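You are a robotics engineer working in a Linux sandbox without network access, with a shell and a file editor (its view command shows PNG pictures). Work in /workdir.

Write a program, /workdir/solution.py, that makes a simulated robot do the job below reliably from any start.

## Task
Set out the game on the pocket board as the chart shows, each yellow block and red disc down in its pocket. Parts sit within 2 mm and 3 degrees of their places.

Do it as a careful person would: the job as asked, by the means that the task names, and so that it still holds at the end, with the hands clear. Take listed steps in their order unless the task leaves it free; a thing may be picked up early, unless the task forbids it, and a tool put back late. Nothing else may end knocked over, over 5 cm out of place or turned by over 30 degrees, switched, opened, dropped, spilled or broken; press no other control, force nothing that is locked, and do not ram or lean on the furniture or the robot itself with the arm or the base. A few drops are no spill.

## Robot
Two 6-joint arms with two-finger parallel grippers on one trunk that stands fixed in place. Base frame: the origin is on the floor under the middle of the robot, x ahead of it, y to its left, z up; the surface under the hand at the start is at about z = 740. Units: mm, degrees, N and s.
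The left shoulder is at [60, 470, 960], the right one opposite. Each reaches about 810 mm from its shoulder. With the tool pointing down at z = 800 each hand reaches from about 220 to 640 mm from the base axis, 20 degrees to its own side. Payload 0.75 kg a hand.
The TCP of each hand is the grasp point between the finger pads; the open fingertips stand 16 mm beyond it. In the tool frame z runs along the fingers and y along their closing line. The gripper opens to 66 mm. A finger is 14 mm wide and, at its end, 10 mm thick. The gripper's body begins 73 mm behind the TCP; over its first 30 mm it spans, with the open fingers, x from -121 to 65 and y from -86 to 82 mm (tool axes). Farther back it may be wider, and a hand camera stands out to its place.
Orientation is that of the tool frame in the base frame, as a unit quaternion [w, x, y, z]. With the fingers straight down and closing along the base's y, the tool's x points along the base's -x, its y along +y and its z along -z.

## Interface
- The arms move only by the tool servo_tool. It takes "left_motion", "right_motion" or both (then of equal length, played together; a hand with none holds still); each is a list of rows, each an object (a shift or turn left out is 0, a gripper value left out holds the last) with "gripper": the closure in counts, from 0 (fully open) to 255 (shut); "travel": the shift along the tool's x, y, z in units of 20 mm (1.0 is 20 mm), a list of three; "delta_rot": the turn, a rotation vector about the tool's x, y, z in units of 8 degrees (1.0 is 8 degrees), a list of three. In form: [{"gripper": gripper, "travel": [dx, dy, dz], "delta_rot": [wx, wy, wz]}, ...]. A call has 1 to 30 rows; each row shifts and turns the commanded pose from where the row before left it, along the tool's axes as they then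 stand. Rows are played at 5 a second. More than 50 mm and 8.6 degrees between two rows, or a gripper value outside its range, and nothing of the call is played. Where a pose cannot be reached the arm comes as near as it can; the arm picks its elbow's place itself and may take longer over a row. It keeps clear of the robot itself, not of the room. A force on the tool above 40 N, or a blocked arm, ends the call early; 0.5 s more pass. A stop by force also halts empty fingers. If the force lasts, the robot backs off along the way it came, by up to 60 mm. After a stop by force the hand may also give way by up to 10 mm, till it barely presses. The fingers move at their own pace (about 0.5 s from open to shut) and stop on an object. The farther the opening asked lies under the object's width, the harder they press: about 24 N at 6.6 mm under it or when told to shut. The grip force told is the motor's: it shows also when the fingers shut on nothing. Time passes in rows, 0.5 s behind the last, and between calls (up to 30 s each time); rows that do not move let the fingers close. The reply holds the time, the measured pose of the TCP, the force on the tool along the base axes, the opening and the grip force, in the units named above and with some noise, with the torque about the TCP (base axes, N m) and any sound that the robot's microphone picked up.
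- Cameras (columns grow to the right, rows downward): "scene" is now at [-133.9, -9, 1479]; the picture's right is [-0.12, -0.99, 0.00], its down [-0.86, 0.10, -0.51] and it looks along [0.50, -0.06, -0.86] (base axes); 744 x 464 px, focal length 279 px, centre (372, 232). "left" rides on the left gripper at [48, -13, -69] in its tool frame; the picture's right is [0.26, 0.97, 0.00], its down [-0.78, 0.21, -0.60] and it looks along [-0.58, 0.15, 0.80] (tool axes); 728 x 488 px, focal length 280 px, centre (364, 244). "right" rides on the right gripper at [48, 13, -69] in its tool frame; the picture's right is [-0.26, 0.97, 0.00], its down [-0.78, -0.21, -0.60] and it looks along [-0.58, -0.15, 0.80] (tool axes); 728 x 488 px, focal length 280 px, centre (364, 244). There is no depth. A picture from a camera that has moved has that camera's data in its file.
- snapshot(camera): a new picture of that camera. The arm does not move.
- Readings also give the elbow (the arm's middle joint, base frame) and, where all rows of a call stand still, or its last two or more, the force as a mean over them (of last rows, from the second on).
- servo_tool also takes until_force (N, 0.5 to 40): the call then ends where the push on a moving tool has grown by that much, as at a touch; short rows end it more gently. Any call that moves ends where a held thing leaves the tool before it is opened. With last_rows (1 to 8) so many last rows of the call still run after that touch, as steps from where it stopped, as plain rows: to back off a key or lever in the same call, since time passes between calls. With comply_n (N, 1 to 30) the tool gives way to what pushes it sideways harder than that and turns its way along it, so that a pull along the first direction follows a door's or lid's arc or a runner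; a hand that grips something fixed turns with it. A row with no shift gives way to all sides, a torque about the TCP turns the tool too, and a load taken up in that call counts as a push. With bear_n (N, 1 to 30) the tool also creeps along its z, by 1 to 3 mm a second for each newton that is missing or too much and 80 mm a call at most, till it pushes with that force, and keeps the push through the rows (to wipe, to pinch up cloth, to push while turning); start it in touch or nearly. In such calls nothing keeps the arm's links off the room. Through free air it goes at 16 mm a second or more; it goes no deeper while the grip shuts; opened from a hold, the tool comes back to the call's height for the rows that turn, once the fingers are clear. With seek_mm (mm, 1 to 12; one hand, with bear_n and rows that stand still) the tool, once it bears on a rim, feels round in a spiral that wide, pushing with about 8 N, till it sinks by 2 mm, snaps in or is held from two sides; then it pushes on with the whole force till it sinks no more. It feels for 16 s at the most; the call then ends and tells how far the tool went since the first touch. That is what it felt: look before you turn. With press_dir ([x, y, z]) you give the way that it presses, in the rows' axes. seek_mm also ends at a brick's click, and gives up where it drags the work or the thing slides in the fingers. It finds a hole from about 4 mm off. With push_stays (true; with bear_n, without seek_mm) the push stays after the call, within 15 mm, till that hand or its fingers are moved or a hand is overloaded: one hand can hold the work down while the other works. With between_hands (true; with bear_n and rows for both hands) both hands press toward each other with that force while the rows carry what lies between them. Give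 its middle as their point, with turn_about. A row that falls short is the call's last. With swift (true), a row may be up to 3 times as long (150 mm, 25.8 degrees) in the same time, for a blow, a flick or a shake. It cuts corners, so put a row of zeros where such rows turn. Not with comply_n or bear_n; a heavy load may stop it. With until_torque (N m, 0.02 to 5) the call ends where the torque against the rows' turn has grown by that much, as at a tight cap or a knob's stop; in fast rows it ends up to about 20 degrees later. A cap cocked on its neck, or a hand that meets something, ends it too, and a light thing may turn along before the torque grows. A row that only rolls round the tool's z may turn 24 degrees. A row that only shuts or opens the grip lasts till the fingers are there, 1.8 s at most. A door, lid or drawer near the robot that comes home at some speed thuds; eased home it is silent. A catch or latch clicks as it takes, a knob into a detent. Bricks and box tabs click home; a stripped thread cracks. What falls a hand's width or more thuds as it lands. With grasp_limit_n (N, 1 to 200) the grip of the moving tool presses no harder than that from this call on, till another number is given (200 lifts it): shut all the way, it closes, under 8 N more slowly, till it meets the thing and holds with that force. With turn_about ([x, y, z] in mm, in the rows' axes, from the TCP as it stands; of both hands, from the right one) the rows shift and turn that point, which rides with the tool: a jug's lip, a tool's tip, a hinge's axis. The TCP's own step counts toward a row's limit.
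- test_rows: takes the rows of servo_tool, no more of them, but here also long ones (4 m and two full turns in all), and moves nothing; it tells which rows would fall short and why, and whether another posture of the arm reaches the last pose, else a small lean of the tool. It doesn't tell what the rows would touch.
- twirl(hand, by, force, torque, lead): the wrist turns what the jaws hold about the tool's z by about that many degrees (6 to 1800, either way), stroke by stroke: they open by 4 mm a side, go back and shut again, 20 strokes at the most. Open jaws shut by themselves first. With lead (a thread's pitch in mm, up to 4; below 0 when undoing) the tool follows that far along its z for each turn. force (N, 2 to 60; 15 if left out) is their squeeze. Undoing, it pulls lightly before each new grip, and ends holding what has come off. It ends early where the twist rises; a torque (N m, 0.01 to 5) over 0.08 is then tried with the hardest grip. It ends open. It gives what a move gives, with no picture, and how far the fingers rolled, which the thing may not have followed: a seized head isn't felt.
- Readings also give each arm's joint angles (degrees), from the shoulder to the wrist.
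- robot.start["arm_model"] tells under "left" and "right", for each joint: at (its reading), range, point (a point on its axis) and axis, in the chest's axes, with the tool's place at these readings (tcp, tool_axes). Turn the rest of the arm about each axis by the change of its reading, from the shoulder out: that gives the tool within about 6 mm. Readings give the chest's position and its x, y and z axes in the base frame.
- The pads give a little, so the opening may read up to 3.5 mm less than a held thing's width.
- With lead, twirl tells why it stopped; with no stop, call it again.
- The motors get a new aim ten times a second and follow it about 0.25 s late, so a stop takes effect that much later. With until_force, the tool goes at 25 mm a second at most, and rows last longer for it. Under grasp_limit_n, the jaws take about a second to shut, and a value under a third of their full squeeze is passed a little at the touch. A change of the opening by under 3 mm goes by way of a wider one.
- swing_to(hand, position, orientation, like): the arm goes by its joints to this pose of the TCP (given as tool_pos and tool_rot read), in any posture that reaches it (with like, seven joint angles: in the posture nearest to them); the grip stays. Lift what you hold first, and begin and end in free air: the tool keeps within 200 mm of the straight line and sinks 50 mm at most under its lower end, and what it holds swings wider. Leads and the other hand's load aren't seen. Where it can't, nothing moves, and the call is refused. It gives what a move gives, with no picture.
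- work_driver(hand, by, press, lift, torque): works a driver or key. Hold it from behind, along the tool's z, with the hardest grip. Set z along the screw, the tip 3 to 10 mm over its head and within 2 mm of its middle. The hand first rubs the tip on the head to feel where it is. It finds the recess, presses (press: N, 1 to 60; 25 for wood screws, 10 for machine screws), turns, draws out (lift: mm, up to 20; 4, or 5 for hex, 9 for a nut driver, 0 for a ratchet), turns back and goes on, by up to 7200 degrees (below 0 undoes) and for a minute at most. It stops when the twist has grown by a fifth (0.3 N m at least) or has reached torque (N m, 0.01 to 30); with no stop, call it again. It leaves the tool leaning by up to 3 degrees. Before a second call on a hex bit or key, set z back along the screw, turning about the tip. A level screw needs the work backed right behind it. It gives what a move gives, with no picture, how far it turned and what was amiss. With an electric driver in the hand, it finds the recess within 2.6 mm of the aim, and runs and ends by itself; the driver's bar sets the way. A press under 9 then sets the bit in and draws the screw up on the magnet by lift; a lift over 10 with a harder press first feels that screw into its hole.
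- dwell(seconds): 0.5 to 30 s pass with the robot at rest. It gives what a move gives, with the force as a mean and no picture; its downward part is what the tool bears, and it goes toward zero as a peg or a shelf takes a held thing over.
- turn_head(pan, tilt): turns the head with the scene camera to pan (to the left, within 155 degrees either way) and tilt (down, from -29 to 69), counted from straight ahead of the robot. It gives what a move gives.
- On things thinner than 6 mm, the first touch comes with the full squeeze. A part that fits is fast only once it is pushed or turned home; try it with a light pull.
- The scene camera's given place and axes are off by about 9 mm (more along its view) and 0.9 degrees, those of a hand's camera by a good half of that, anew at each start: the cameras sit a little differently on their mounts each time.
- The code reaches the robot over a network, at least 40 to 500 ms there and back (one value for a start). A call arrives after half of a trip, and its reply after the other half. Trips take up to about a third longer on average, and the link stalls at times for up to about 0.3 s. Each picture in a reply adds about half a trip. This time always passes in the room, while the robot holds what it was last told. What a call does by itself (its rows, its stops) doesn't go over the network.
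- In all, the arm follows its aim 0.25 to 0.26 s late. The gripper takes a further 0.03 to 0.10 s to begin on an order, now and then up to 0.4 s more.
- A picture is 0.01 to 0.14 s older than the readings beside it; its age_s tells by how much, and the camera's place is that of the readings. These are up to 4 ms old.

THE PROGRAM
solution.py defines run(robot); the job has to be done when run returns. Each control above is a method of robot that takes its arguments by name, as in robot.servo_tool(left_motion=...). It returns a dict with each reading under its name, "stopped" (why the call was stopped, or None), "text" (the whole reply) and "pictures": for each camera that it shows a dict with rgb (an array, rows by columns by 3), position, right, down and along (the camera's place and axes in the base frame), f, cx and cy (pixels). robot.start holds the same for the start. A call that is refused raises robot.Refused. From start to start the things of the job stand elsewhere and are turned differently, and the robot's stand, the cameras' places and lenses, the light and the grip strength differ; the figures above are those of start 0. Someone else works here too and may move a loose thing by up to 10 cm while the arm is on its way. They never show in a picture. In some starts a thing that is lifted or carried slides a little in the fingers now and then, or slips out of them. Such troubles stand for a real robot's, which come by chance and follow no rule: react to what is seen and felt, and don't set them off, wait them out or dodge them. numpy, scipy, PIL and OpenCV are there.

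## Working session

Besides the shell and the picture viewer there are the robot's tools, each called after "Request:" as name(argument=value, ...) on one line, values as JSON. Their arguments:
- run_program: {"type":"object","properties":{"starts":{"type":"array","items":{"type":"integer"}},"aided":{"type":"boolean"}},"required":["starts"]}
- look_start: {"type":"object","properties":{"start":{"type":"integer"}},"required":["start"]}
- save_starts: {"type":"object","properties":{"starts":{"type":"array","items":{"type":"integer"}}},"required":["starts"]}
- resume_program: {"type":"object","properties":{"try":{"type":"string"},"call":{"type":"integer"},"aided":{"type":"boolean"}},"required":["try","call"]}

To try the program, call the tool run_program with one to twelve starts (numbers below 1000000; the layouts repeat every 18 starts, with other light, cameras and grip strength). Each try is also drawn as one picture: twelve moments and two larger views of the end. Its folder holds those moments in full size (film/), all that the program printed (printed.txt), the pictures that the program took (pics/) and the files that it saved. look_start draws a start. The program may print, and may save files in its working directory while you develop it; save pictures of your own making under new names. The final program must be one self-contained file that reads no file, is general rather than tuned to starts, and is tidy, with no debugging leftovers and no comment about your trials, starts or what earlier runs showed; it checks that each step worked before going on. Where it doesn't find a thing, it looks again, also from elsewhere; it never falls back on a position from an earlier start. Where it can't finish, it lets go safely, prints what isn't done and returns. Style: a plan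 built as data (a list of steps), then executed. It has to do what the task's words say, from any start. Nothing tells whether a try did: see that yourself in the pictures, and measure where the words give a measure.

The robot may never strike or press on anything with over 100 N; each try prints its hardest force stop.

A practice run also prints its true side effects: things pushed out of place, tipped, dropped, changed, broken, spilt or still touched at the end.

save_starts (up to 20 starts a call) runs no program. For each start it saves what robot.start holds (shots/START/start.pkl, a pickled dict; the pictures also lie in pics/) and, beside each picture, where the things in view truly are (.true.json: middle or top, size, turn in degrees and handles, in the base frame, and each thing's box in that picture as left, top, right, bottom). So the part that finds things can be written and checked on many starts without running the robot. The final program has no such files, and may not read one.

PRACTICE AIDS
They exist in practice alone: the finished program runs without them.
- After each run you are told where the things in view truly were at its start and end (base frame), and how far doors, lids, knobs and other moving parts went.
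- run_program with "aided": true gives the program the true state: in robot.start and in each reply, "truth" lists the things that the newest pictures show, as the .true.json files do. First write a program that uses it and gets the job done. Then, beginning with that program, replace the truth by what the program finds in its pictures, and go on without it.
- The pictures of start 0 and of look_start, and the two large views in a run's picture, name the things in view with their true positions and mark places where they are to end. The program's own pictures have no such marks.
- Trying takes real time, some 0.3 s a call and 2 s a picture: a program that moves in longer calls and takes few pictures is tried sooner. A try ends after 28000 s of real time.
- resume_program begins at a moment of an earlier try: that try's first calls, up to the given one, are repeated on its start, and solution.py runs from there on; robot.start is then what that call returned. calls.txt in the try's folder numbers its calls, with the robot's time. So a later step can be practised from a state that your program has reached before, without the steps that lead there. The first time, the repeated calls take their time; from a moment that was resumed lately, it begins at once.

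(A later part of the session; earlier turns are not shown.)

```bash
cd /workdir; cat runs/011_start0/notes.txt | sed 's/array//g; s/np.float64//g'
```

```text
grasp err [0.51 2.04 1.92]
over 27 [('thick', ([64., -1., 27.]), 0.0, 0)]
fit 177 245 236 [ 2.19 -0.73 20.05 -0.16  0.81 -0.19] moved in hand [ 1.62 -0.11 -0.47 -0.2   0.83  0.  ] tips 7.105823902277454
0 (2.2 -0.7 20.0|-0 0 1) (2.1 0.6 16.0|0 2 2) (0.5 1.1 9.8|0 -0 3) P(0.8 1.4 9.2|-1 -2 7)
1 (1.2 0.4 22.5|-2 -2 1) (-0.6 1.2 16.2|0 0 2) (-0.4 0.6 9.2|-0 0 3) P(0.2 1.2 8.8|-2 -2 8)
2 (0.6 0.5 22.1|1 0 1) (0.8 -0.2 15.2|1 0 1) (0.3 0.4 9.3|0 1 1) P(0.7 0.9 9.0|-1 -2 8)
3 (-0.4 -0.1 21.1|-1 -1 1) (0.9 0.2 17.2|-1 0 1) (0.5 0.3 8.9|-1 -0 2) P(1.1 1.4 8.7|-3 -2 8)
over 56 [('thick', ([63.,  0., 27.]), 1.0, 1)]
fit 176 246 237 [ 1.61  0.12 20.71 -0.65  1.24 -0.01] moved in hand [-0.23 -0.17  0.05 -0.83  1.49 -0.01] tips 6.893972578714468
4 (1.6 0.1 20.7|0 1 2) (0.8 -0.1 14.0|-0 -1 1) (0.2 0.3 10.9|-1 0 1) (-0.4 0.4 9.5|-0 2 2) P(-0.1 0.6 9.0|-1 -1 6)
5 (-0.3 -0.8 20.9|-2 -2 1) (-0.2 0.1 15.8|-2 -3 1) (1.1 1.1 10.2|-2 -2 2) P(1.2 1.3 8.8|-3 -4 4)
6 (1.5 0.2 22.4|-1 -2 1) (-0.4 0.4 14.8|-3 -3 1) (0.7 0.1 9.2|-2 -1 2) P(1.3 0.8 8.8|-5 -4 6)
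7 (-0.1 1.2 20.9|-2 -2 0) (1.4 1.0 16.5|1 0 2) (0.9 0.4 9.6|1 1 2) P(1.0 0.8 9.0|-1 -1 6)
relaxed (0.9 0.9 9.0|1 -0 1)
over 83 [('thick', ([63.,  0., 15.]), 1.0, 0)]
fit 164 246 234 [ 0.88 -0.04  8.39 -0.66  0.75 -0.01] moved in hand [-0.07 -0.21 -0.2  -1.21  1.11 -0.02] tips 6.952778816169882
opened (0.1 1.1 8.8|-0 0 -0)
left 86 [('thick', ([63.,  0., 15.]), 1.0, 0)]
grasp err [ 0.76  0.35 -0.74]
over 98 [('glued', ([67., 59., 39.]), -180.0, 1)]
fit 146 156 113 [-4.08  3.25 21.13 -1.3   0.14 -0.  ] moved in hand [-0.23 -0.77  1.91 -1.89  0.19  0.02] tips 17.536861614948318
0 (4.1 -3.2 21.1|-2 -2 1) (2.8 -2.5 14.0|-2 -4 3) (3.4 2.1 12.1|-4 -4 10) (3.0 3.0 11.3|-0 -1 8) (2.8 3.6 10.9|4 4 9) (1.4 2.5 10.5|6 6 7) (-2.6 0.7 8.9|6 8 2) (-2.6 0.7 8.7|3 4 1) (-2.1 0.5 8.3|-0 1 6) (-2.0 0.5 8.1|-2 -0 6) (-1.9 0.3 8.0|-3 -0 8) P(-1.5 0.6 7.5|-2 -0 11)
1 (0.4 -0.6 20.2|-3 -3 0) (-0.9 -1.2 11.3|-1 -2 2) (-0.8 0.2 10.4|-6 -8 12) (-2.2 1.7 6.7|-1 -2 5) (-2.1 1.7 6.7|-4 -5 7) (-1.7 2.0 6.6|-3 -3 6) (-1.5 2.2 6.6|-4 -1 6) (-1.5 2.2 6.6|-4 -1 7) (-1.5 2.5 6.6|-2 2 9) (-1.5 2.5 6.6|-2 2 10) (-1.6 2.4 6.7|-2 7 9) P(-1.5 2.3 6.6|-3 4 12)
2 (-0.6 -0.5 20.7|-3 -3 0) (1.1 0.7 12.9|-1 -2 2) (2.4 2.4 11.0|-3 -4 8) (3.0 3.5 10.8|-0 -1 11) (3.0 3.8 10.8|6 5 7) (1.9 2.2 10.7|5 7 7) (-0.8 -0.3 10.4|6 6 6) (-0.9 -0.3 10.4|3 4 6) (-1.0 -0.3 10.5|0 2 4) (-1.0 -0.3 10.4|-1 1 6) (-0.8 -0.2 10.3|-2 -2 9) P(-0.4 0.4 10.2|-4 -3 11)
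3 (0.3 0.6 19.0|4 3 -1) (1.5 1.3 12.9|0 2 2) (2.5 2.5 11.0|-1 -1 8) (3.1 3.2 10.8|2 1 11) (2.7 2.7 10.7|4 6 8) (0.9 0.7 10.6|5 6 9) (-0.1 -0.6 10.5|6 6 8) (-0.3 -0.5 10.5|5 6 7) (-0.4 -0.5 10.6|4 5 5) (-0.5 -0.8 10.6|2 2 8) (-1.4 -1.7 10.6|1 1 7) P(-1.3 -1.5 10.3|-2 -2 12)
over 159 [('glued', ([64., 60., 40.]), -179.0, 10)]
fit 147 155 123 [-2.02  5.37 21.21  8.35  0.46 -0.07] moved in hand [-0.71  4.6   1.12  8.46  0.68 -0.32] tips 16.07981700391898
4 (2.0 -5.4 21.2|4 4 -1) (-0.5 0.4 9.6|4 4 -2) (0.1 1.2 9.6|2 2 -1) (0.3 1.9 9.6|-0 1 2) (0.2 2.0 9.4|2 3 3) (-1.3 0.9 7.3|2 6 -2) (-1.5 1.0 7.3|0 4 -0) (-1.4 0.9 7.3|0 4 1) (-1.0 0.9 7.4|-1 2 1) (-0.9 1.0 7.1|-2 1 3) (-0.9 0.9 6.2|-3 2 3) P(-0.7 0.9 4.8|-4 -1 7)
5 (-1.2 1.1 21.8|1 -0 1) (1.4 0.2 10.9|-3 -4 1) (2.5 2.3 10.1|-2 -4 5) (2.7 2.5 9.8|-1 -2 10) (2.4 2.4 9.8|2 3 8) (1.2 1.2 9.7|5 4 6) (0.4 0.3 9.8|5 4 7) (-0.4 0.1 9.2|6 7 5) (-1.5 0.3 9.1|4 6 5) (-1.8 0.3 9.1|1 3 4) (-1.9 0.3 9.1|-1 2 4) P(-1.7 0.4 8.9|-0 2 7)
6 (1.6 0.5 22.1|-0 -1 -0) (0.8 1.1 13.5|1 0 1) (0.1 2.0 9.1|-1 -2 11) (-0.1 1.8 8.9|0 -1 12) (-1.8 0.7 6.4|2 4 1) P(-1.7 0.6 5.3|2 3 2)
7 (1.4 0.7 21.7|-4 -3 0) (-0.6 0.6 12.5|1 1 0) (-1.1 0.9 5.3|-1 -1 3) P(-0.7 1.5 4.9|-2 -3 7)
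relaxed (-0.7 1.5 5.0|-2 -3 3)
over 203 [('glued', ([63., 63., 23.]), -179.0, 1)]
fit 131 144 102 [-0.23 -0.38  3.93  0.71 -0.29  0.37] moved in hand [-0.11 -0.11 -0.98  1.37 -0.55  0.2 ] tips 16.9665765465759
opened (0.3 1.8 4.3|0 0 1)
left 206 [('glued', ([62., 63., 23.]), -180.0, 0)]
grasp err [0.9  0.81 0.1 ]
over 219 [('thick', ([ 1.,  0., 26.]), -90.0, 0)]
fit 257 240 239 [ 0.6   0.75 19.94 -1.12 -0.73 -0.19] moved in hand [-0.4   2.18 -0.02 -1.12 -0.84 -0.02] tips 4.7420345485590865
0 (0.7 -0.6 19.9|-2 -2 1) (-0.3 0.7 15.9|1 1 1) (-0.0 1.0 10.2|0 0 1) P(0.3 1.3 9.1|-0 -0 6)
1 (1.1 1.7 22.7|1 0 1) (-0.3 0.4 15.8|-1 0 2) (-0.2 0.5 9.3|1 0 1) P(0.1 1.2 8.6|-2 -3 8)
2 (-0.8 1.1 20.4|-2 -2 1) (0.0 -0.0 15.9|-1 -0 1) (-0.1 0.0 9.3|-0 0 1) P(0.7 1.3 8.9|-2 -2 10)
3 (0.4 1.6 22.0|0 1 1) (-0.0 -0.2 16.1|-1 -1 1) (-0.0 0.4 9.6|-0 1 2) P(0.4 1.0 8.9|-1 -2 8)
over 248 [('thick', ([ 1.,  0., 30.]), -90.0, 0)]
fit 262 240 216 [-0.08  0.41 23.41 -0.92 -0.65 -0.04] moved in hand [ 0.19 -0.23  0.21 -1.12 -1.13 -0.06] tips 4.295211775575716
4 (0.4 0.1 23.4|1 1 2) (2.1 0.5 15.9|1 1 1) (0.5 0.6 9.9|0 0 4) P(0.7 1.2 9.5|-0 -1 6)
5 (-0.4 0.1 21.5|-2 -3 1) (-0.4 1.1 16.0|-2 -1 2) (0.3 1.3 9.4|-1 -2 2) P(0.6 1.5 9.3|-4 -6 9)
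6 (-0.5 0.8 20.7|-0 1 1) (0.8 0.7 15.7|0 1 2) (0.6 0.5 9.9|-0 1 1) P(0.8 1.1 9.1|-2 -3 10)
7 (1.0 2.1 22.9|1 1 1) (1.0 1.2 17.3|-1 -0 0) (0.5 0.7 9.3|-0 0 4) P(0.9 1.4 9.4|-2 -4 13)
relaxed (0.7 1.5 9.4|-0 -2 4)
over 274 [('thick', ([ 1.,  1., 15.]), -90.0, 0)]
fit 244 240 220 [-0.32  0.56  8.98 -0.71 -0.62 -0.12] moved in hand [ 0.17 -0.22  0.02 -1.38 -1.1  -0.02] tips 4.017176828640352
opened (-0.2 1.5 9.6|0 -1 2)
left 277 [('thick', ([ 1.,  1., 15.]), -90.0, 0)]
grasp err [1.18 1.62 2.08]
over 289 [('glued', ([-59., -62.,  41.]), 90.0, 0)]
fit 237 133 110 [ 0.76 -3.3  21.57 -0.83 -0.4   0.06] moved in hand [ 1.12 -1.32 -0.31 -0.51 -0.12 -0.14] tips 21.667826976282623
0 (3.3 0.8 21.6|1 1 1) (0.0 2.1 11.7|0 1 2) (0.3 2.7 8.0|-2 -2 9) (-0.4 1.5 6.3|0 2 1) P(-0.2 1.3 4.0|1 1 4)
1 (0.5 0.2 20.4|2 3 -0) (0.2 0.6 11.5|1 -0 0) (-0.3 -0.1 8.3|-1 -2 10) (-0.1 0.2 8.3|-1 -3 9) (-0.1 0.3 8.3|-1 -1 9) (0.0 0.5 8.3|-1 -0 9) (0.0 0.6 8.3|-1 0 8) (0.0 0.5 8.3|-0 1 8) (0.1 0.5 8.2|1 2 8) (0.0 0.5 8.2|0 2 8) (0.0 0.4 8.2|1 2 9) P(0.3 1.0 7.9|-1 0 11)
2 (1.3 1.0 21.5|1 1 1) (0.8 -0.5 11.8|0 1 2) (0.4 0.6 7.7|-1 -1 8) (0.4 0.7 7.7|-0 -1 10) (0.3 1.0 7.5|1 2 10) (0.2 0.9 7.5|3 4 7) (0.1 0.9 7.5|2 4 9) (-0.5 0.3 7.5|3 5 6) (-0.6 0.1 7.6|1 4 8) (-0.6 -0.1 7.5|2 2 8) (-0.6 -0.2 7.5|-1 2 8) P(-0.2 -0.5 7.5|-1 0 12)
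3 (-0.4 1.3 18.1|2 2 -2) (0.5 0.8 12.5|1 1 1) (0.2 1.2 7.3|-2 -1 10) (0.2 1.4 7.2|-1 1 10) (-0.0 1.5 7.3|1 4 7) (-0.0 1.3 7.3|1 5 8) (0.2 -0.1 7.5|2 6 8) (0.0 -0.3 7.6|-0 5 8) (-0.1 -0.3 7.6|1 5 7) (-0.2 -0.4 7.6|0 4 9) (-0.2 -0.4 7.6|-0 2 7) P(-0.2 -0.3 7.5|-1 1 12)
over 343 [('glued', ([-61., -64.,  38.]), 90.0, 4)]
fit 210 136 116 [-3.14 -0.44 19.3   0.27  3.18 -0.2 ] moved in hand [-2.1   0.02  1.12 -0.09  3.38  0.05] tips 20.276950471391608
4 (0.4 -3.1 19.3|3 2 -2) (-0.1 1.9 11.5|2 1 1) (-0.7 0.8 5.3|0 1 0) P(-0.2 1.3 4.4|-1 -2 9)
5 (1.3 -1.1 21.3|-2 -3 2) (2.0 2.8 12.3|1 -2 1) (2.1 4.2 9.4|-1 -4 14) (2.0 4.4 9.4|0 -1 12) (1.6 3.5 9.5|4 4 7) (0.1 1.2 8.7|2 4 4) (-1.0 1.1 7.9|4 8 0) (-1.3 1.1 7.7|1 6 0) (-1.5 0.9 6.7|1 7 3) (-1.3 1.2 5.9|-0 8 2) P(-0.6 0.9 4.3|-2 3 11)
6 (-0.4 1.7 21.8|0 1 1) (0.9 0.9 11.6|-0 0 1) (1.9 2.5 9.1|-0 -2 8) (1.8 2.6 8.8|1 2 12) (1.3 2.4 8.6|4 4 9) (-0.6 1.0 8.2|4 9 1) (-1.8 0.9 7.8|4 8 1) (-1.8 1.0 7.4|2 7 4) (-1.5 0.8 6.9|1 9 4) (-1.3 0.4 5.2|-0 9 4) P(-1.0 0.4 4.2|-2 5 15)
7 (-1.5 0.2 20.6|-2 -2 1) (0.3 0.2 11.5|-1 0 1) (-0.6 0.9 7.4|-2 -2 12) (-0.4 1.2 7.3|-0 -2 9) (-0.4 1.3 7.4|-1 1 7) (-0.2 1.2 7.4|-0 2 8) (-0.1 1.1 7.4|-0 3 9) (-0.1 1.1 7.3|-0 4 10) (-0.3 -0.3 7.3|1 6 5) (-0.1 -0.5 7.3|-1 4 8) (-0.2 -0.6 7.3|-2 3 9) P(-0.1 -0.5 7.2|-2 2 12)
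relaxed (-0.1 -0.3 7.3|-1 -1 5)
over 391 [('glued', ([-61., -64.,  27.]), 91.0, 3)]
fit 173 137 80 [-3.96 -0.7   8.48 -0.12  2.92  0.44] moved in hand [-2.29  0.05  1.35  0.    4.2  -0.18] tips 18.654966087008457
opened (-0.1 -3.0 8.3|0 0 1)
left 394 [('glued', ([-62., -62.,  26.]), 90.0, 9)]
```

```bash
cd /workdir; ls; ls parts dev runs; wc -l parts/*.py; cat dev/build.sh; cat parts/a_geometry.py parts/b_arm.py
```

```text
dev
parts
pics
runs
shots
show.py
solution.py
start0
dev:
build.sh
cal6.pkl
devlog.py
kin0.py
layouts.pkl
lib.py
mont.py
ortho.py
plot.py
probe_lib.py
t1.py
t10.py
t2.py
t3.py
t4.py
t5.py
t6.py
t7.py
t8.py
t9.py
u1.py
u2.py
u3.py
u4.py
u5.py
u6.py
u7.py
v0.py
x1.py
x2.py
x3.py
zoom.py

parts:
a_geometry.py
b_arm.py
c_shapes.py
d_view.py
e_calib.py
f_pieces.py

runs:
002_start10
003_start0
004_start0
005_start6
006_start10
006_start5
006_start6
007_start0
008_start0
009_start0
010_start0
011_start0
   84 parts/a_geometry.py
  155 parts/b_arm.py
   92 parts/c_shapes.py
  172 parts/d_view.py
   78 parts/e_calib.py
   49 parts/f_pieces.py
  630 total
#!/bin/bash
# usage: build.sh main.py [nolog]
cd /workdir
cat parts/[a-y]_*.py $1 > solution.py
[ -z "$2" ] && cat dev/devlog.py >> solution.py
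python3 -m py_compile solution.py && wc -l solution.py
rm -rf __pycache__
"""Sets out the game on the pocket board as the chart shows.

Everything is reckoned in the board's frame: the origin lies on the table under the board's middle, x points
away from the robot, z up. Lengths are in mm, angles in radians unless a name or a call says degrees.
"""
from dataclasses import dataclass, field
from itertools import product

import cv2
import numpy as np
from numpy.linalg import inv, norm
from scipy.optimize import least_squares, linear_sum_assignment
from scipy.spatial import ConvexHull
from scipy.spatial.transform import Rotation

TABLE_HEIGHT = 740.0
PITCH = 62.0
BOARD_HALF = 104.0
BOARD_TOP = 13.0
CELLS = list(product((-1, 0, 1), repeat=2))
FULL_OPENING = 66.0


class Trouble(Exception):
    """A step did not work out; the table has to be looked over again."""


# ---------------------------------------------------------------- poses

def turn(axis, angle):
    """Poses that turn about axis 0, 1 or 2; angle may be an array."""
    angle = np.asarray(angle, float)
    out = np.tile(np.eye(4), angle.shape + (1, 1))
    i, j = (axis + 1) % 3, (axis + 2) % 3
    out[..., i, i] = out[..., j, j] = np.cos(angle)
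    out[..., j, i] = np.sin(angle)
    out[..., i, j] = -np.sin(angle)
    return out


def shift(x=0.0, y=0.0, z=0.0):
    out = np.eye(4)
    out[:3, 3] = x, y, z
    return out


def to_pose(six):
    """Pose from a shift and a rotation vector."""
    out = shift(*six[:3])
    out[:3, :3] = cv2.Rodrigues(np.asarray(six[3:6], float))[0]
    return out


def to_six(pose):
    return np.concatenate([pose[..., :3, 3], Rotation.from_matrix(pose[..., :3, :3]).as_rotvec()], -1)


def apply(pose, points):
    return points @ np.swapaxes(pose[..., :3, :3], -1, -2) + (pose[..., None, :3, 3] if pose.ndim > 2 else pose[:3, 3])


def spread(mm, degrees):
    """Six standard deviations for a pose."""
    return np.concatenate([np.broadcast_to(mm, 3), np.radians(np.broadcast_to(degrees, 3))])


def yaw_of(pose):
    return np.arctan2(pose[1, 0] - pose[0, 1], pose[0, 0] + pose[1, 1])


def tilt_of(pose):
    return np.arccos(np.clip(pose[2, 2], -1, 1))


def wrapped(angle, period):
    return (angle + period / 2) % period - period / 2


def camera_pose(picture):
    """The camera's pose in the base frame, as the robot gives it."""
    out = shift(*picture["position"])
    out[:3, :3] = Rotation.from_matrix(np.stack([picture[k] for k in ("right", "down", "along")], 1)).as_matrix()
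    return out


# ---------------------------------------------------------------- arms

class Chain:
    """Kinematics of an arm: waist, shoulder, elbow, forearm roll, wrist pitch, wrist roll."""

    JOINTS = [0, 1, 3, 4, 5, 6]

    def __init__(self, start, side):
        model = start["arm_model"][side]
        shoulder, elbow, wrist = np.array(model["point"])[[1, 3, 5]]
        self.side = side
        self.shoulder = shoulder + np.round(start["chest position"])
        self.upper, self.fore, self.hand = norm(elbow - shoulder), norm(wrist - elbow), norm(model["tcp"] - wrist)
        self.kink = np.arccos((elbow - shoulder)[2] / self.upper) - np.radians(model["at"][1])
        mirror = np.sign(model["axis"][0][2])
        self.signs = np.array([mirror, 1, 1, mirror, 1, mirror])
        self.low, self.high = np.radians(model["range"])[self.JOINTS].T
        self.low[2] = self.kink + np.radians(14)
        self.low[3], self.high[3], self.low[4] = np.radians([-80, 80, 15])

    def forward(self, q):
        q = np.moveaxis(q, -1, 0)
        return (shift(*self.shoulder) @ turn(2, q[0]) @ turn(1, q[1] + self.kink) @ shift(z=self.upper)
                @ turn(1, q[2] - self.kink) @ shift(z=self.fore)
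                @ turn(2, q[3]) @ turn(1, q[4]) @ turn(2, q[5]) @ shift(z=self.hand))

    def inverse(self, pose):
        x, y, z = np.moveaxis(pose[..., :3, 3] - self.hand * pose[..., :3, 2] - self.shoulder, -1, 0)
        a, b = self.upper, self.fore
        waist = np.arctan2(y, x)
        bend = np.arccos(np.clip((x * x + y * y + z * z - a * a - b * b) / (2 * a * b), -1, 1))
        upper = np.arctan2(np.hypot(x, y), z) - np.arctan2(b * np.sin(bend), a + b * np.cos(bend))
        m = turn(1, -upper - bend) @ turn(2, -waist) @ pose
        return np.stack([waist, upper - self.kink, bend + self.kink, np.arctan2(m[..., 1, 2], m[..., 0, 2]),
                         np.arccos(np.clip(m[..., 2, 2], -1, 1)), np.arctan2(m[..., 2, 1], -m[..., 2, 0])], -1)

    def margin(self, q):
        """Degrees that are left to the nearest joint limit."""
        return np.degrees(np.minimum(q - self.low, self.high - q).min(-1))

    def radius(self, q):
        return self.upper * np.sin(q[1] + self.kink) + self.fore * np.sin(q[1] + q[2])

    def measured(self, reply):
        """Joint angles that agree best with both the joint readings and the tool's pose reading."""
        q = np.radians(reply[self.side + "_joint angles"])[self.JOINTS] * self.signs
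        read = shift(*reply[self.side + "_tool_pos"])
        read[:3, :3] = Rotation.from_quat(np.roll(reply[self.side + "_tool_rot"], -1)).as_matrix()
        errors = to_six(inv(read) @ self.forward(q + 1e-4 * np.eye(7, 6))) / spread(0.08, 0.045)
        slopes = np.vstack([(errors[:6] - errors[6]).T / 1e-4, np.eye(6) / np.radians(0.04)])
        return q - np.linalg.lstsq(slopes, np.r_[errors[6], np.zeros(6)], rcond=None)[0]


class Arm:
    """One arm, driven in the board's frame.

    The joints sag, and they stick until the command leads them by some tenths of a degree. That lead is added to
    every command, and what is left over after a free move is learnt.
    """

    SAG = np.radians([[0, -0.6, 0.3, 0, -0.365, 0], [0, -1.95, 1.9, 0, -1.03, 0]])
    FRICTION = np.radians([[0.17, 0.75, 0.35, 0.2, 0.22, 0.3], [0.3, 0.9, 0, 0, 0, 0]])

    def __init__(self, robot, side):
        self.robot, self.side = robot, side
        self.chain = Chain(robot.start, side)
        self.read(robot.start)
        self.aim = self.q.copy()
        self.drift = np.zeros(6)
        self.closure = 0
        self.base = shift(z=-TABLE_HEIGHT)
        self.offsets = np.zeros(6)
        self.local = np.eye(4)

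    def read(self, reply):
        self.q = self.chain.measured(reply)
        self.opening = reply[self.side + "_gripper_width"]
        self.force = np.array(reply[self.side + "_force"])
        return reply

    def tool(self, q=None):
        return self.local @ self.base @ self.chain.forward((self.q if q is None else q) + self.offsets)

    def joints(self, pose):
        return self.chain.inverse(inv(self.local @ self.base) @ pose) - self.offsets

    def margin(self, pose):
        return self.chain.margin(self.joints(pose))

    def lead(self, q, way):
        terms = np.array([1, self.chain.radius(q) / 500 - 1])
        return terms @ self.SAG + self.drift + way * np.maximum(terms @ self.FRICTION, 0.5 * self.FRICTION[0])

    def play(self, aims):
        """Sends the command through these joint angles."""
        rows = []
        for aim in aims:
            step = to_six(inv(self.chain.forward(self.aim)) @ self.chain.forward(aim))
            count = int(max(norm(step[:3]) / 40, np.degrees(norm(step[3:])) / 7.5)) + 1
            poses = self.chain.forward(np.linspace(self.aim, aim, count + 1))
            for step in to_six(inv(poses[:-1]) @ poses[1:]):
                rows.append({"gripper": self.closure, "travel": (step[:3] / 20).tolist(),
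                             "delta_rot": (np.degrees(step[3:]) / 8).tolist()})
            self.aim = aim
        for first in range(0, len(rows), 30):
            reply = self.read(self.robot.servo_tool(**{self.side + "_motion": rows[first:first + 30]}))
            if reply["stopped"]:
                self.aim, self.drift = self.q.copy(), np.zeros(6)
                raise Trouble(f"the {self.side} arm was stopped: {reply['stopped']}")

    def follow(self, path, free=True):
        """Takes the joints through these angles. A joint that is to stay where it is keeps its command."""
        aims, last, way, run = [], self.q, np.zeros(6), np.zeros(6)
        for q in path:
            step = np.where(abs(q - last) > np.radians(0.05), q - last, 0)
            run = np.where(step * way < 0, 0, run) + abs(step)
            way, last = np.where(step != 0, np.sign(step), way), last + step
            aims.append(np.where(way != 0, last + self.lead(q, way), self.aim))
        self.play(aims + aims[-1:])
        MOVES.append((self.side, free, self.aim, self.q, way, run, self.drift.copy(), path[-1]))
        if free:
            lead = self.aim - self.q
            beyond = lead - np.clip(lead, self.lead(self.q, -1), self.lead(self.q, 1))
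            self.drift += 0.5 * np.where(run > np.radians(0.4), lead - self.lead(self.q, way), beyond)

    def move(self, goal, step=25.0, free=True):
        """Moves the tool along a straight line."""
        start, end = self.tool(), self.joints(goal)
        if self.chain.margin(end) < 0:
            raise Trouble(f"the {self.side} arm cannot reach a pose")
        count = int(max(norm(goal[:3, 3] - start[:3, 3]) / step, np.degrees(abs(end - self.q).max()) / 5.5) * 1.25) + 2
        share = np.linspace(0, 1, count + 1)[1:, None]
        share = 0.5 * share + 0.25 * (1 - np.cos(np.pi * share))
        plain = self.q + share * (end - self.q)
        poses = self.tool(plain)
        poses[:, :3, 3] = start[:3, 3] + share * (goal[:3, 3] - start[:3, 3])
        path = self.joints(poses)
        usable = (self.chain.margin(path) > 0) & (abs(path - plain).max(1) < 1)
        self.follow(np.where(usable[:, None], path, plain), free)

    def nudge(self, by):
        """Shifts the command alone, for small steps and for pushing against something."""
        end = self.aim + self.joints(shift(*by) @ self.tool()) - self.q
        self.play(np.linspace(self.aim, end, 4)[1:])

    def relax(self):
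        """Takes the command back to where the arm stands, so that it pushes no more."""
        end = self.q + np.clip(self.aim - self.q, self.lead(self.q, -0.4), self.lead(self.q, 0.4))
        self.play(np.linspace(self.aim, end, 4)[1:])

    def set_opening(self, width):
        self.closure = int(round(255 * np.clip(1 - width / FULL_OPENING, 0, 1)))
        self.play([self.aim] * 4)
```

```bash
cd /workdir; cat parts/c_shapes.py parts/d_view.py
```

```text
# ---------------------------------------------------------------- shapes

class Solid:
    """A convex body."""

    def __init__(self, corners):
        self.corners = np.asarray(corners, float)
        self.planes = np.unique(ConvexHull(self.corners).equations.round(5), axis=0)

    def cuts(self, eye, points, grow=0.0, beyond=False):
        """Whether the solid lies on the way from the eye to each point (with beyond: anywhere on that ray)."""
        outside = self.planes[:, :3] @ eye + self.planes[:, 3] - grow
        rate = (points - eye) @ self.planes[:, :3].T
        at = -outside / np.where(rate == 0, 1e-9, rate)
        enter = np.where(rate < 0, at, 0).max(1)
        leave = np.where(rate >= 0, at, np.inf).min(1)
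        return enter < np.minimum(leave, np.inf if beyond else 1)

    def distance(self, points):
        return (points @ self.planes[:, :3].T + self.planes[:, 3]).max(-1)


class Prism(Solid):
    """An upright prism, with points along its edges and the two faces that meet at each."""

    def __init__(self, outline, bottom, top):
        outline = np.asarray(outline, float)
        super().__init__([(x, y, z) for z in (bottom, top) for x, y in outline])
        up, samples = np.array([0, 0, 1.0]), []
        ring = np.c_[outline, np.zeros(len(outline))]
        sides = np.cross(np.roll(ring, -1, 0) - ring, up)
        sides /= norm(sides, axis=1)[:, None]
        for k, (a, b) in enumerate(zip(ring, np.roll(ring, -1, 0))):
            for start, end, faces in ((a + top * up, b + top * up, (sides[k], up)),
                                      (a + bottom * up, b + bottom * up, (sides[k], -up)),
                                      (a + bottom * up, a + top * up, (sides[k], sides[k - 1]))):
                count = int(norm(end - start) / 1.2) + 1
                samples += [(start + (end - start) * (i + 0.5) / count, (end - start) / norm(end - start), *faces)
                            for i in range(count)]
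        self.points, self.tangents, self.first, self.second = np.swapaxes(np.array(samples), 0, 1)


def box(half_x, half_y, bottom, top):
    return Prism([(half_x, half_y), (-half_x, half_y), (-half_x, -half_y), (half_x, -half_y)], bottom, top)


def cylinder(radius, bottom, top, sides):
    angles = np.arange(sides) * 2 * np.pi / sides
    return Prism(radius * np.c_[np.cos(angles), np.sin(angles)], bottom, top)


@dataclass(eq=False)
class Kind:
    """A sort of piece. Its origin is the middle of its underside."""
    name: str
    colour: str
    parts: list
    studs: list
    height: float
    mouth: float
    seat: float


DISC = Kind("disc", "red", [cylinder(24.5, 0, 12, 64)], [], 12.0, BOARD_TOP, BOARD_TOP - 3.0)
BLOCK = Kind("block", "yellow", [box(15.9, 15.9, 0, 9.6), box(15.9, 7.9, 9.6, 38.4)],
             [box(14.4, 14.4, 9.6, 11.3), box(14.4, 6.4, 38.4, 40.1)], 38.4, BOARD_TOP - 3.0, BOARD_TOP - 6.0)


@dataclass(eq=False)
class Piece:
    kind: Kind
    pose: np.ndarray

    def solids(self):
        return [(solid, self.pose) for solid in self.kind.parts + self.kind.studs]


def finger_solids(side):
    """A finger in tool axes, with its pad at y = 0, from sections (height over the tip, x from, x to, thickness)."""
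    sections = [(0, -0.8, 8.8, 1.8), (30, -11.7, 14.7, 15.2), (48, -18.3, 22.0, 30.0), (70, -26.0, 27.0, 42.0)]
    rings = [[(x, side * y, 16 - h) for x in (back, front) for y in (-0.25 + 0.06 * h, thick)]
             for h, back, front, thick in sections]
    return [Solid(a + b) for a, b in zip(rings, rings[1:])]


FINGERS = {side: finger_solids(side) for side in (-1, 1)}


def fingers_at(tool, opening):
    return [(solid, tool @ shift(y=side * opening / 2)) for side in FINGERS for solid in FINGERS[side]]


# ---------------------------------------------------------------- pictures

class View:
    """A picture, the pose of its camera and the fingers that stand in front of it."""

    def __init__(self, picture, pose, fingers=()):
        self.rgb = picture["rgb"].astype(np.float32)
        self.focal = picture["f"]
        self.centre = np.array([picture["cx"], picture["cy"]]) - 0.5
        self.pose = pose
        self.fingers = [(solid, inv(pose) @ place) for solid, place in fingers]
        self.grey = cv2.GaussianBlur(self.rgb.mean(2), (0, 0), 0.8)

    @property
    def eye(self):
        return self.pose[:3, 3]

    def project(self, points):
        local = apply(inv(self.pose), points)
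        return local[..., :2] / np.maximum(local[..., 2:], 1.0) * self.focal + self.centre

    def inside(self, pixels, border=0):
        return ((pixels >= border) & (pixels <= np.array(self.grey.shape[::-1]) - 1 - border)).all(-1)

    def ground(self, pixels, height):
        """Where the rays through these pixels meet a level plane."""
        flat = (np.asarray(pixels, float) - self.centre) / self.focal
        rays = np.concatenate([flat, np.ones_like(flat[..., :1])], -1) @ self.pose[:3, :3].T
        return self.eye + rays * (height - self.eye[2]) / np.minimum(rays[..., 2:], -1e-3)

    def blockers(self, solids=()):
        return [(solid, self.pose @ place) for solid, place in self.fingers] + list(solids)

    def hidden(self, points, solids=(), grow=1.0):
        out = np.zeros(len(points), bool)
        for solid, place in self.blockers(solids):
            back = inv(place)
            out |= solid.cuts(apply(back, self.eye), apply(back, points), grow)
        return out

    def cover(self, solids):
        """Mask of the pixels that these solids cover."""
        mask = np.zeros(self.grey.shape, np.uint8)
        for solid, place in solids:
            pixels = np.clip(self.project(apply(place, solid.corners)), -2e4, 2e4)
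            cv2.fillConvexPoly(mask, cv2.convexHull(np.round(pixels * 8).astype(np.int32)), 1, shift=3)
        return mask


@dataclass
class Fit:
    """A pose fitted to edges: how many edge points were looked for, how many agree, and how firmly they fix it."""
    pose: np.ndarray
    sought: int = 0
    agreeing: int = 0
    information: np.ndarray = field(default_factory=lambda: np.zeros((6, 6)))

    @property
    def share(self):
        return self.agreeing / max(self.sought, 1)


def edge_normals(view, pose, edges):
    """Pixels of the edge points, their normals in the picture, which are creases, and what each point is worth.

    Edges are points, tangents and the directions in which the image falls off; a crease may fall either way.
    """
    points, tangents, falling = edges
    pixels, ahead, aside = (view.project(apply(pose, points + 0.05 * d)) for d in (0, tangents, falling))
    normals = (ahead - pixels)[:, ::-1] * [-1, 1]
    lengths = norm(normals, axis=1) + 1e-12
    normals *= (np.where(((aside - pixels) * normals).sum(1) < 0, -1, 1) / lengths)[:, None]
    return pixels, normals, ~falling.any(1), np.minimum(lengths / 0.05 / 3, 1)


def falls_at(image, pixels, normals, creases):
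    """How steeply the image falls along the normals; the last axis but one runs over the edge points."""
    before, after = (cv2.remap(image, (pixels + k * normals).astype(np.float32), None, cv2.INTER_LINEAR,
                               borderMode=cv2.BORDER_REPLICATE) for k in (-0.5, 0.5))
    return np.where(creases, abs(before - after), before - after)


def search_edges(view, image, edges, poses, steepness):
    """Scores from 0 to 1 that tell how well the edges meet the image in each of these poses."""
    _, normals, creases, worth = edge_normals(view, poses[len(poses) // 2], edges)
    falls = np.maximum(falls_at(image, view.project(apply(poses, edges[0])), normals, creases), 0)
    return (falls / (falls + steepness)) @ worth / worth.sum()


def fit_edges(view, image, edges, start, deviations, radii, steepness, swell, pivot=np.eye(4), guess=None):
    """Fits a body's pose, from the guess on, so that edges(view, pose) lie where the image falls off.

    The pose is held near start by the deviations, which count about the pivot. swell is the shift of all
    outlines in pixels that the camera's blur is expected to cause, with its deviation.
    """
    fit, bias = Fit(start if guess is None else guess), swell[0]
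    prior = np.diag(1 / np.r_[deviations, swell[1]] ** 2)
    for radius in radii:
        model = edges(view, fit.pose)
        model = model[:, view.inside(view.project(apply(fit.pose, model[0])), radius + 2)]
        if model.shape[1] < 8:
            return Fit(fit.pose)
        pixels, normals, creases, worth = edge_normals(view, fit.pose, model)
        steps = np.arange(-radius - 0.5, radius + 0.6, 0.5)
        falls = falls_at(image, pixels + steps[:, None, None] * normals, normals, creases)
        peaks = (falls[1:-1] >= falls[:-2]) & (falls[1:-1] >= falls[2:]) & (falls[1:-1] > steepness)
        best = (peaks * falls[1:-1] * (1 - 0.5 * (steps[1:-1, None] / radius) ** 2)).argmax(0) + 1
        before, peak, after = (falls[best + k, np.arange(len(best))] for k in (-1, 0, 1))
        offsets = steps[best] + 0.25 * np.clip((before - after) / np.minimum(before - 2 * peak + after, -1e-6), -1, 1)
        found, targets, scale = peaks.any(0), pixels + normals * offsets[:, None], max(0.35, radius / 5)
        for _ in range(4):
            nudged = np.array([fit.pose @ pivot @ to_pose(v) @ inv(pivot) for v in 1e-4 * np.eye(7, 6)])
            misses = ((view.project(apply(nudged, model[0])) - targets) * normals).sum(-1) + bias * ~creases
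            slopes = np.c_[(misses[:6] - misses[6]).T / 1e-4, ~creases]
            weights = found * worth / (1 + (misses[6] / scale) ** 2) / (2 * scale) ** 2
            information = slopes.T @ (slopes * weights[:, None])
            away = np.r_[to_six(inv(start @ pivot) @ fit.pose @ pivot), bias - swell[0]]
            step = -np.linalg.solve(information + prior, slopes.T @ (weights * misses[6]) + prior @ away)
            fit.pose, bias = fit.pose @ pivot @ to_pose(step) @ inv(pivot), bias + step[6]
        fit = Fit(fit.pose, len(pixels), int((found & (abs(misses[6]) < 1)).sum()), information[:6, :6])
    return fit


# ---------------------------------------------------------------- the board

def checker_edges():
    """Points on the edges between dark and light cells, and between dark cells and the frame."""
    samples = []
    for (i, j), (di, dj) in product(CELLS, ((1, 0), (-1, 0), (0, 1), (0, -1))):
        if (i + j) % 2 == 0:
            out, along = np.array([di, dj, 0.0]), np.array([-dj, di, 0.0])
            middle = np.array([i * PITCH, j * PITCH, BOARD_TOP]) + out * PITCH / 2
            samples += [(middle + along * s, along, -out) for s in np.linspace(-28, 28, 29)]
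    return np.swapaxes(np.array(samples), 0, 1)


CHECKER_EDGES = checker_edges()


def search_board(view, span, degrees, solids=()):
    """Matches the checker pattern within span of where it is expected. Gives the correlation and the pose."""
    def correlate(image, template):
        return cv2.matchTemplate(image, template, cv2.TM_CCORR)

    free = 1 - cv2.dilate(view.cover(view.blockers(solids)), np.ones((15, 15), np.uint8)).astype(np.float32)
    parity = np.round(np.arange(-92, 93, 2.0) / PITCH) % 2
    pattern = np.where(parity[:, None] == parity, -1, 1).astype(np.float32)
    axis = np.arange(-92 - span, 93 + span, 2.0)
    plane = np.stack(np.broadcast_arrays(axis[:, None], axis, BOARD_TOP), -1)
    best = (-1.0, np.eye(4))
    for yaw in np.radians(np.arange(-degrees, degrees + 1, 2)):
        pixels = view.project(apply(turn(2, yaw), plane)).astype(np.float32)
        known = (cv2.remap(free, pixels, None, cv2.INTER_LINEAR) > 0.99).astype(np.float32)
        grey = (cv2.remap(view.grey, pixels, None, cv2.INTER_LINEAR) - 128) * known
        count = correlate(known, pattern ** 2) + 1
        total, marks = correlate(grey, pattern ** 2), correlate(known, pattern)
        variance = np.maximum(correlate(grey ** 2, pattern ** 2) - total ** 2 / count, 100 * count)
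        score = (correlate(grey, pattern) - total * marks / count) / np.sqrt(variance * np.maximum(count - marks ** 2 / count, 1))
        score *= np.clip(count / pattern.size, 0, 1) ** 0.25
        i, j = np.unravel_index(score.argmax(), score.shape)
        if score[i, j] > best[0]:
            best = (score[i, j], turn(2, yaw) @ shift(2 * i - span, 2 * j - span))
    return best


def fit_board(view, start, deviations, radii, solids=()):
    def edges(view, pose):
        return CHECKER_EDGES[:, ~view.hidden(apply(pose, CHECKER_EDGES[0]), solids, 1.5)]

    return fit_edges(view, view.grey, edges, start, deviations, radii, 8.0, (0.35, 0.3))
```

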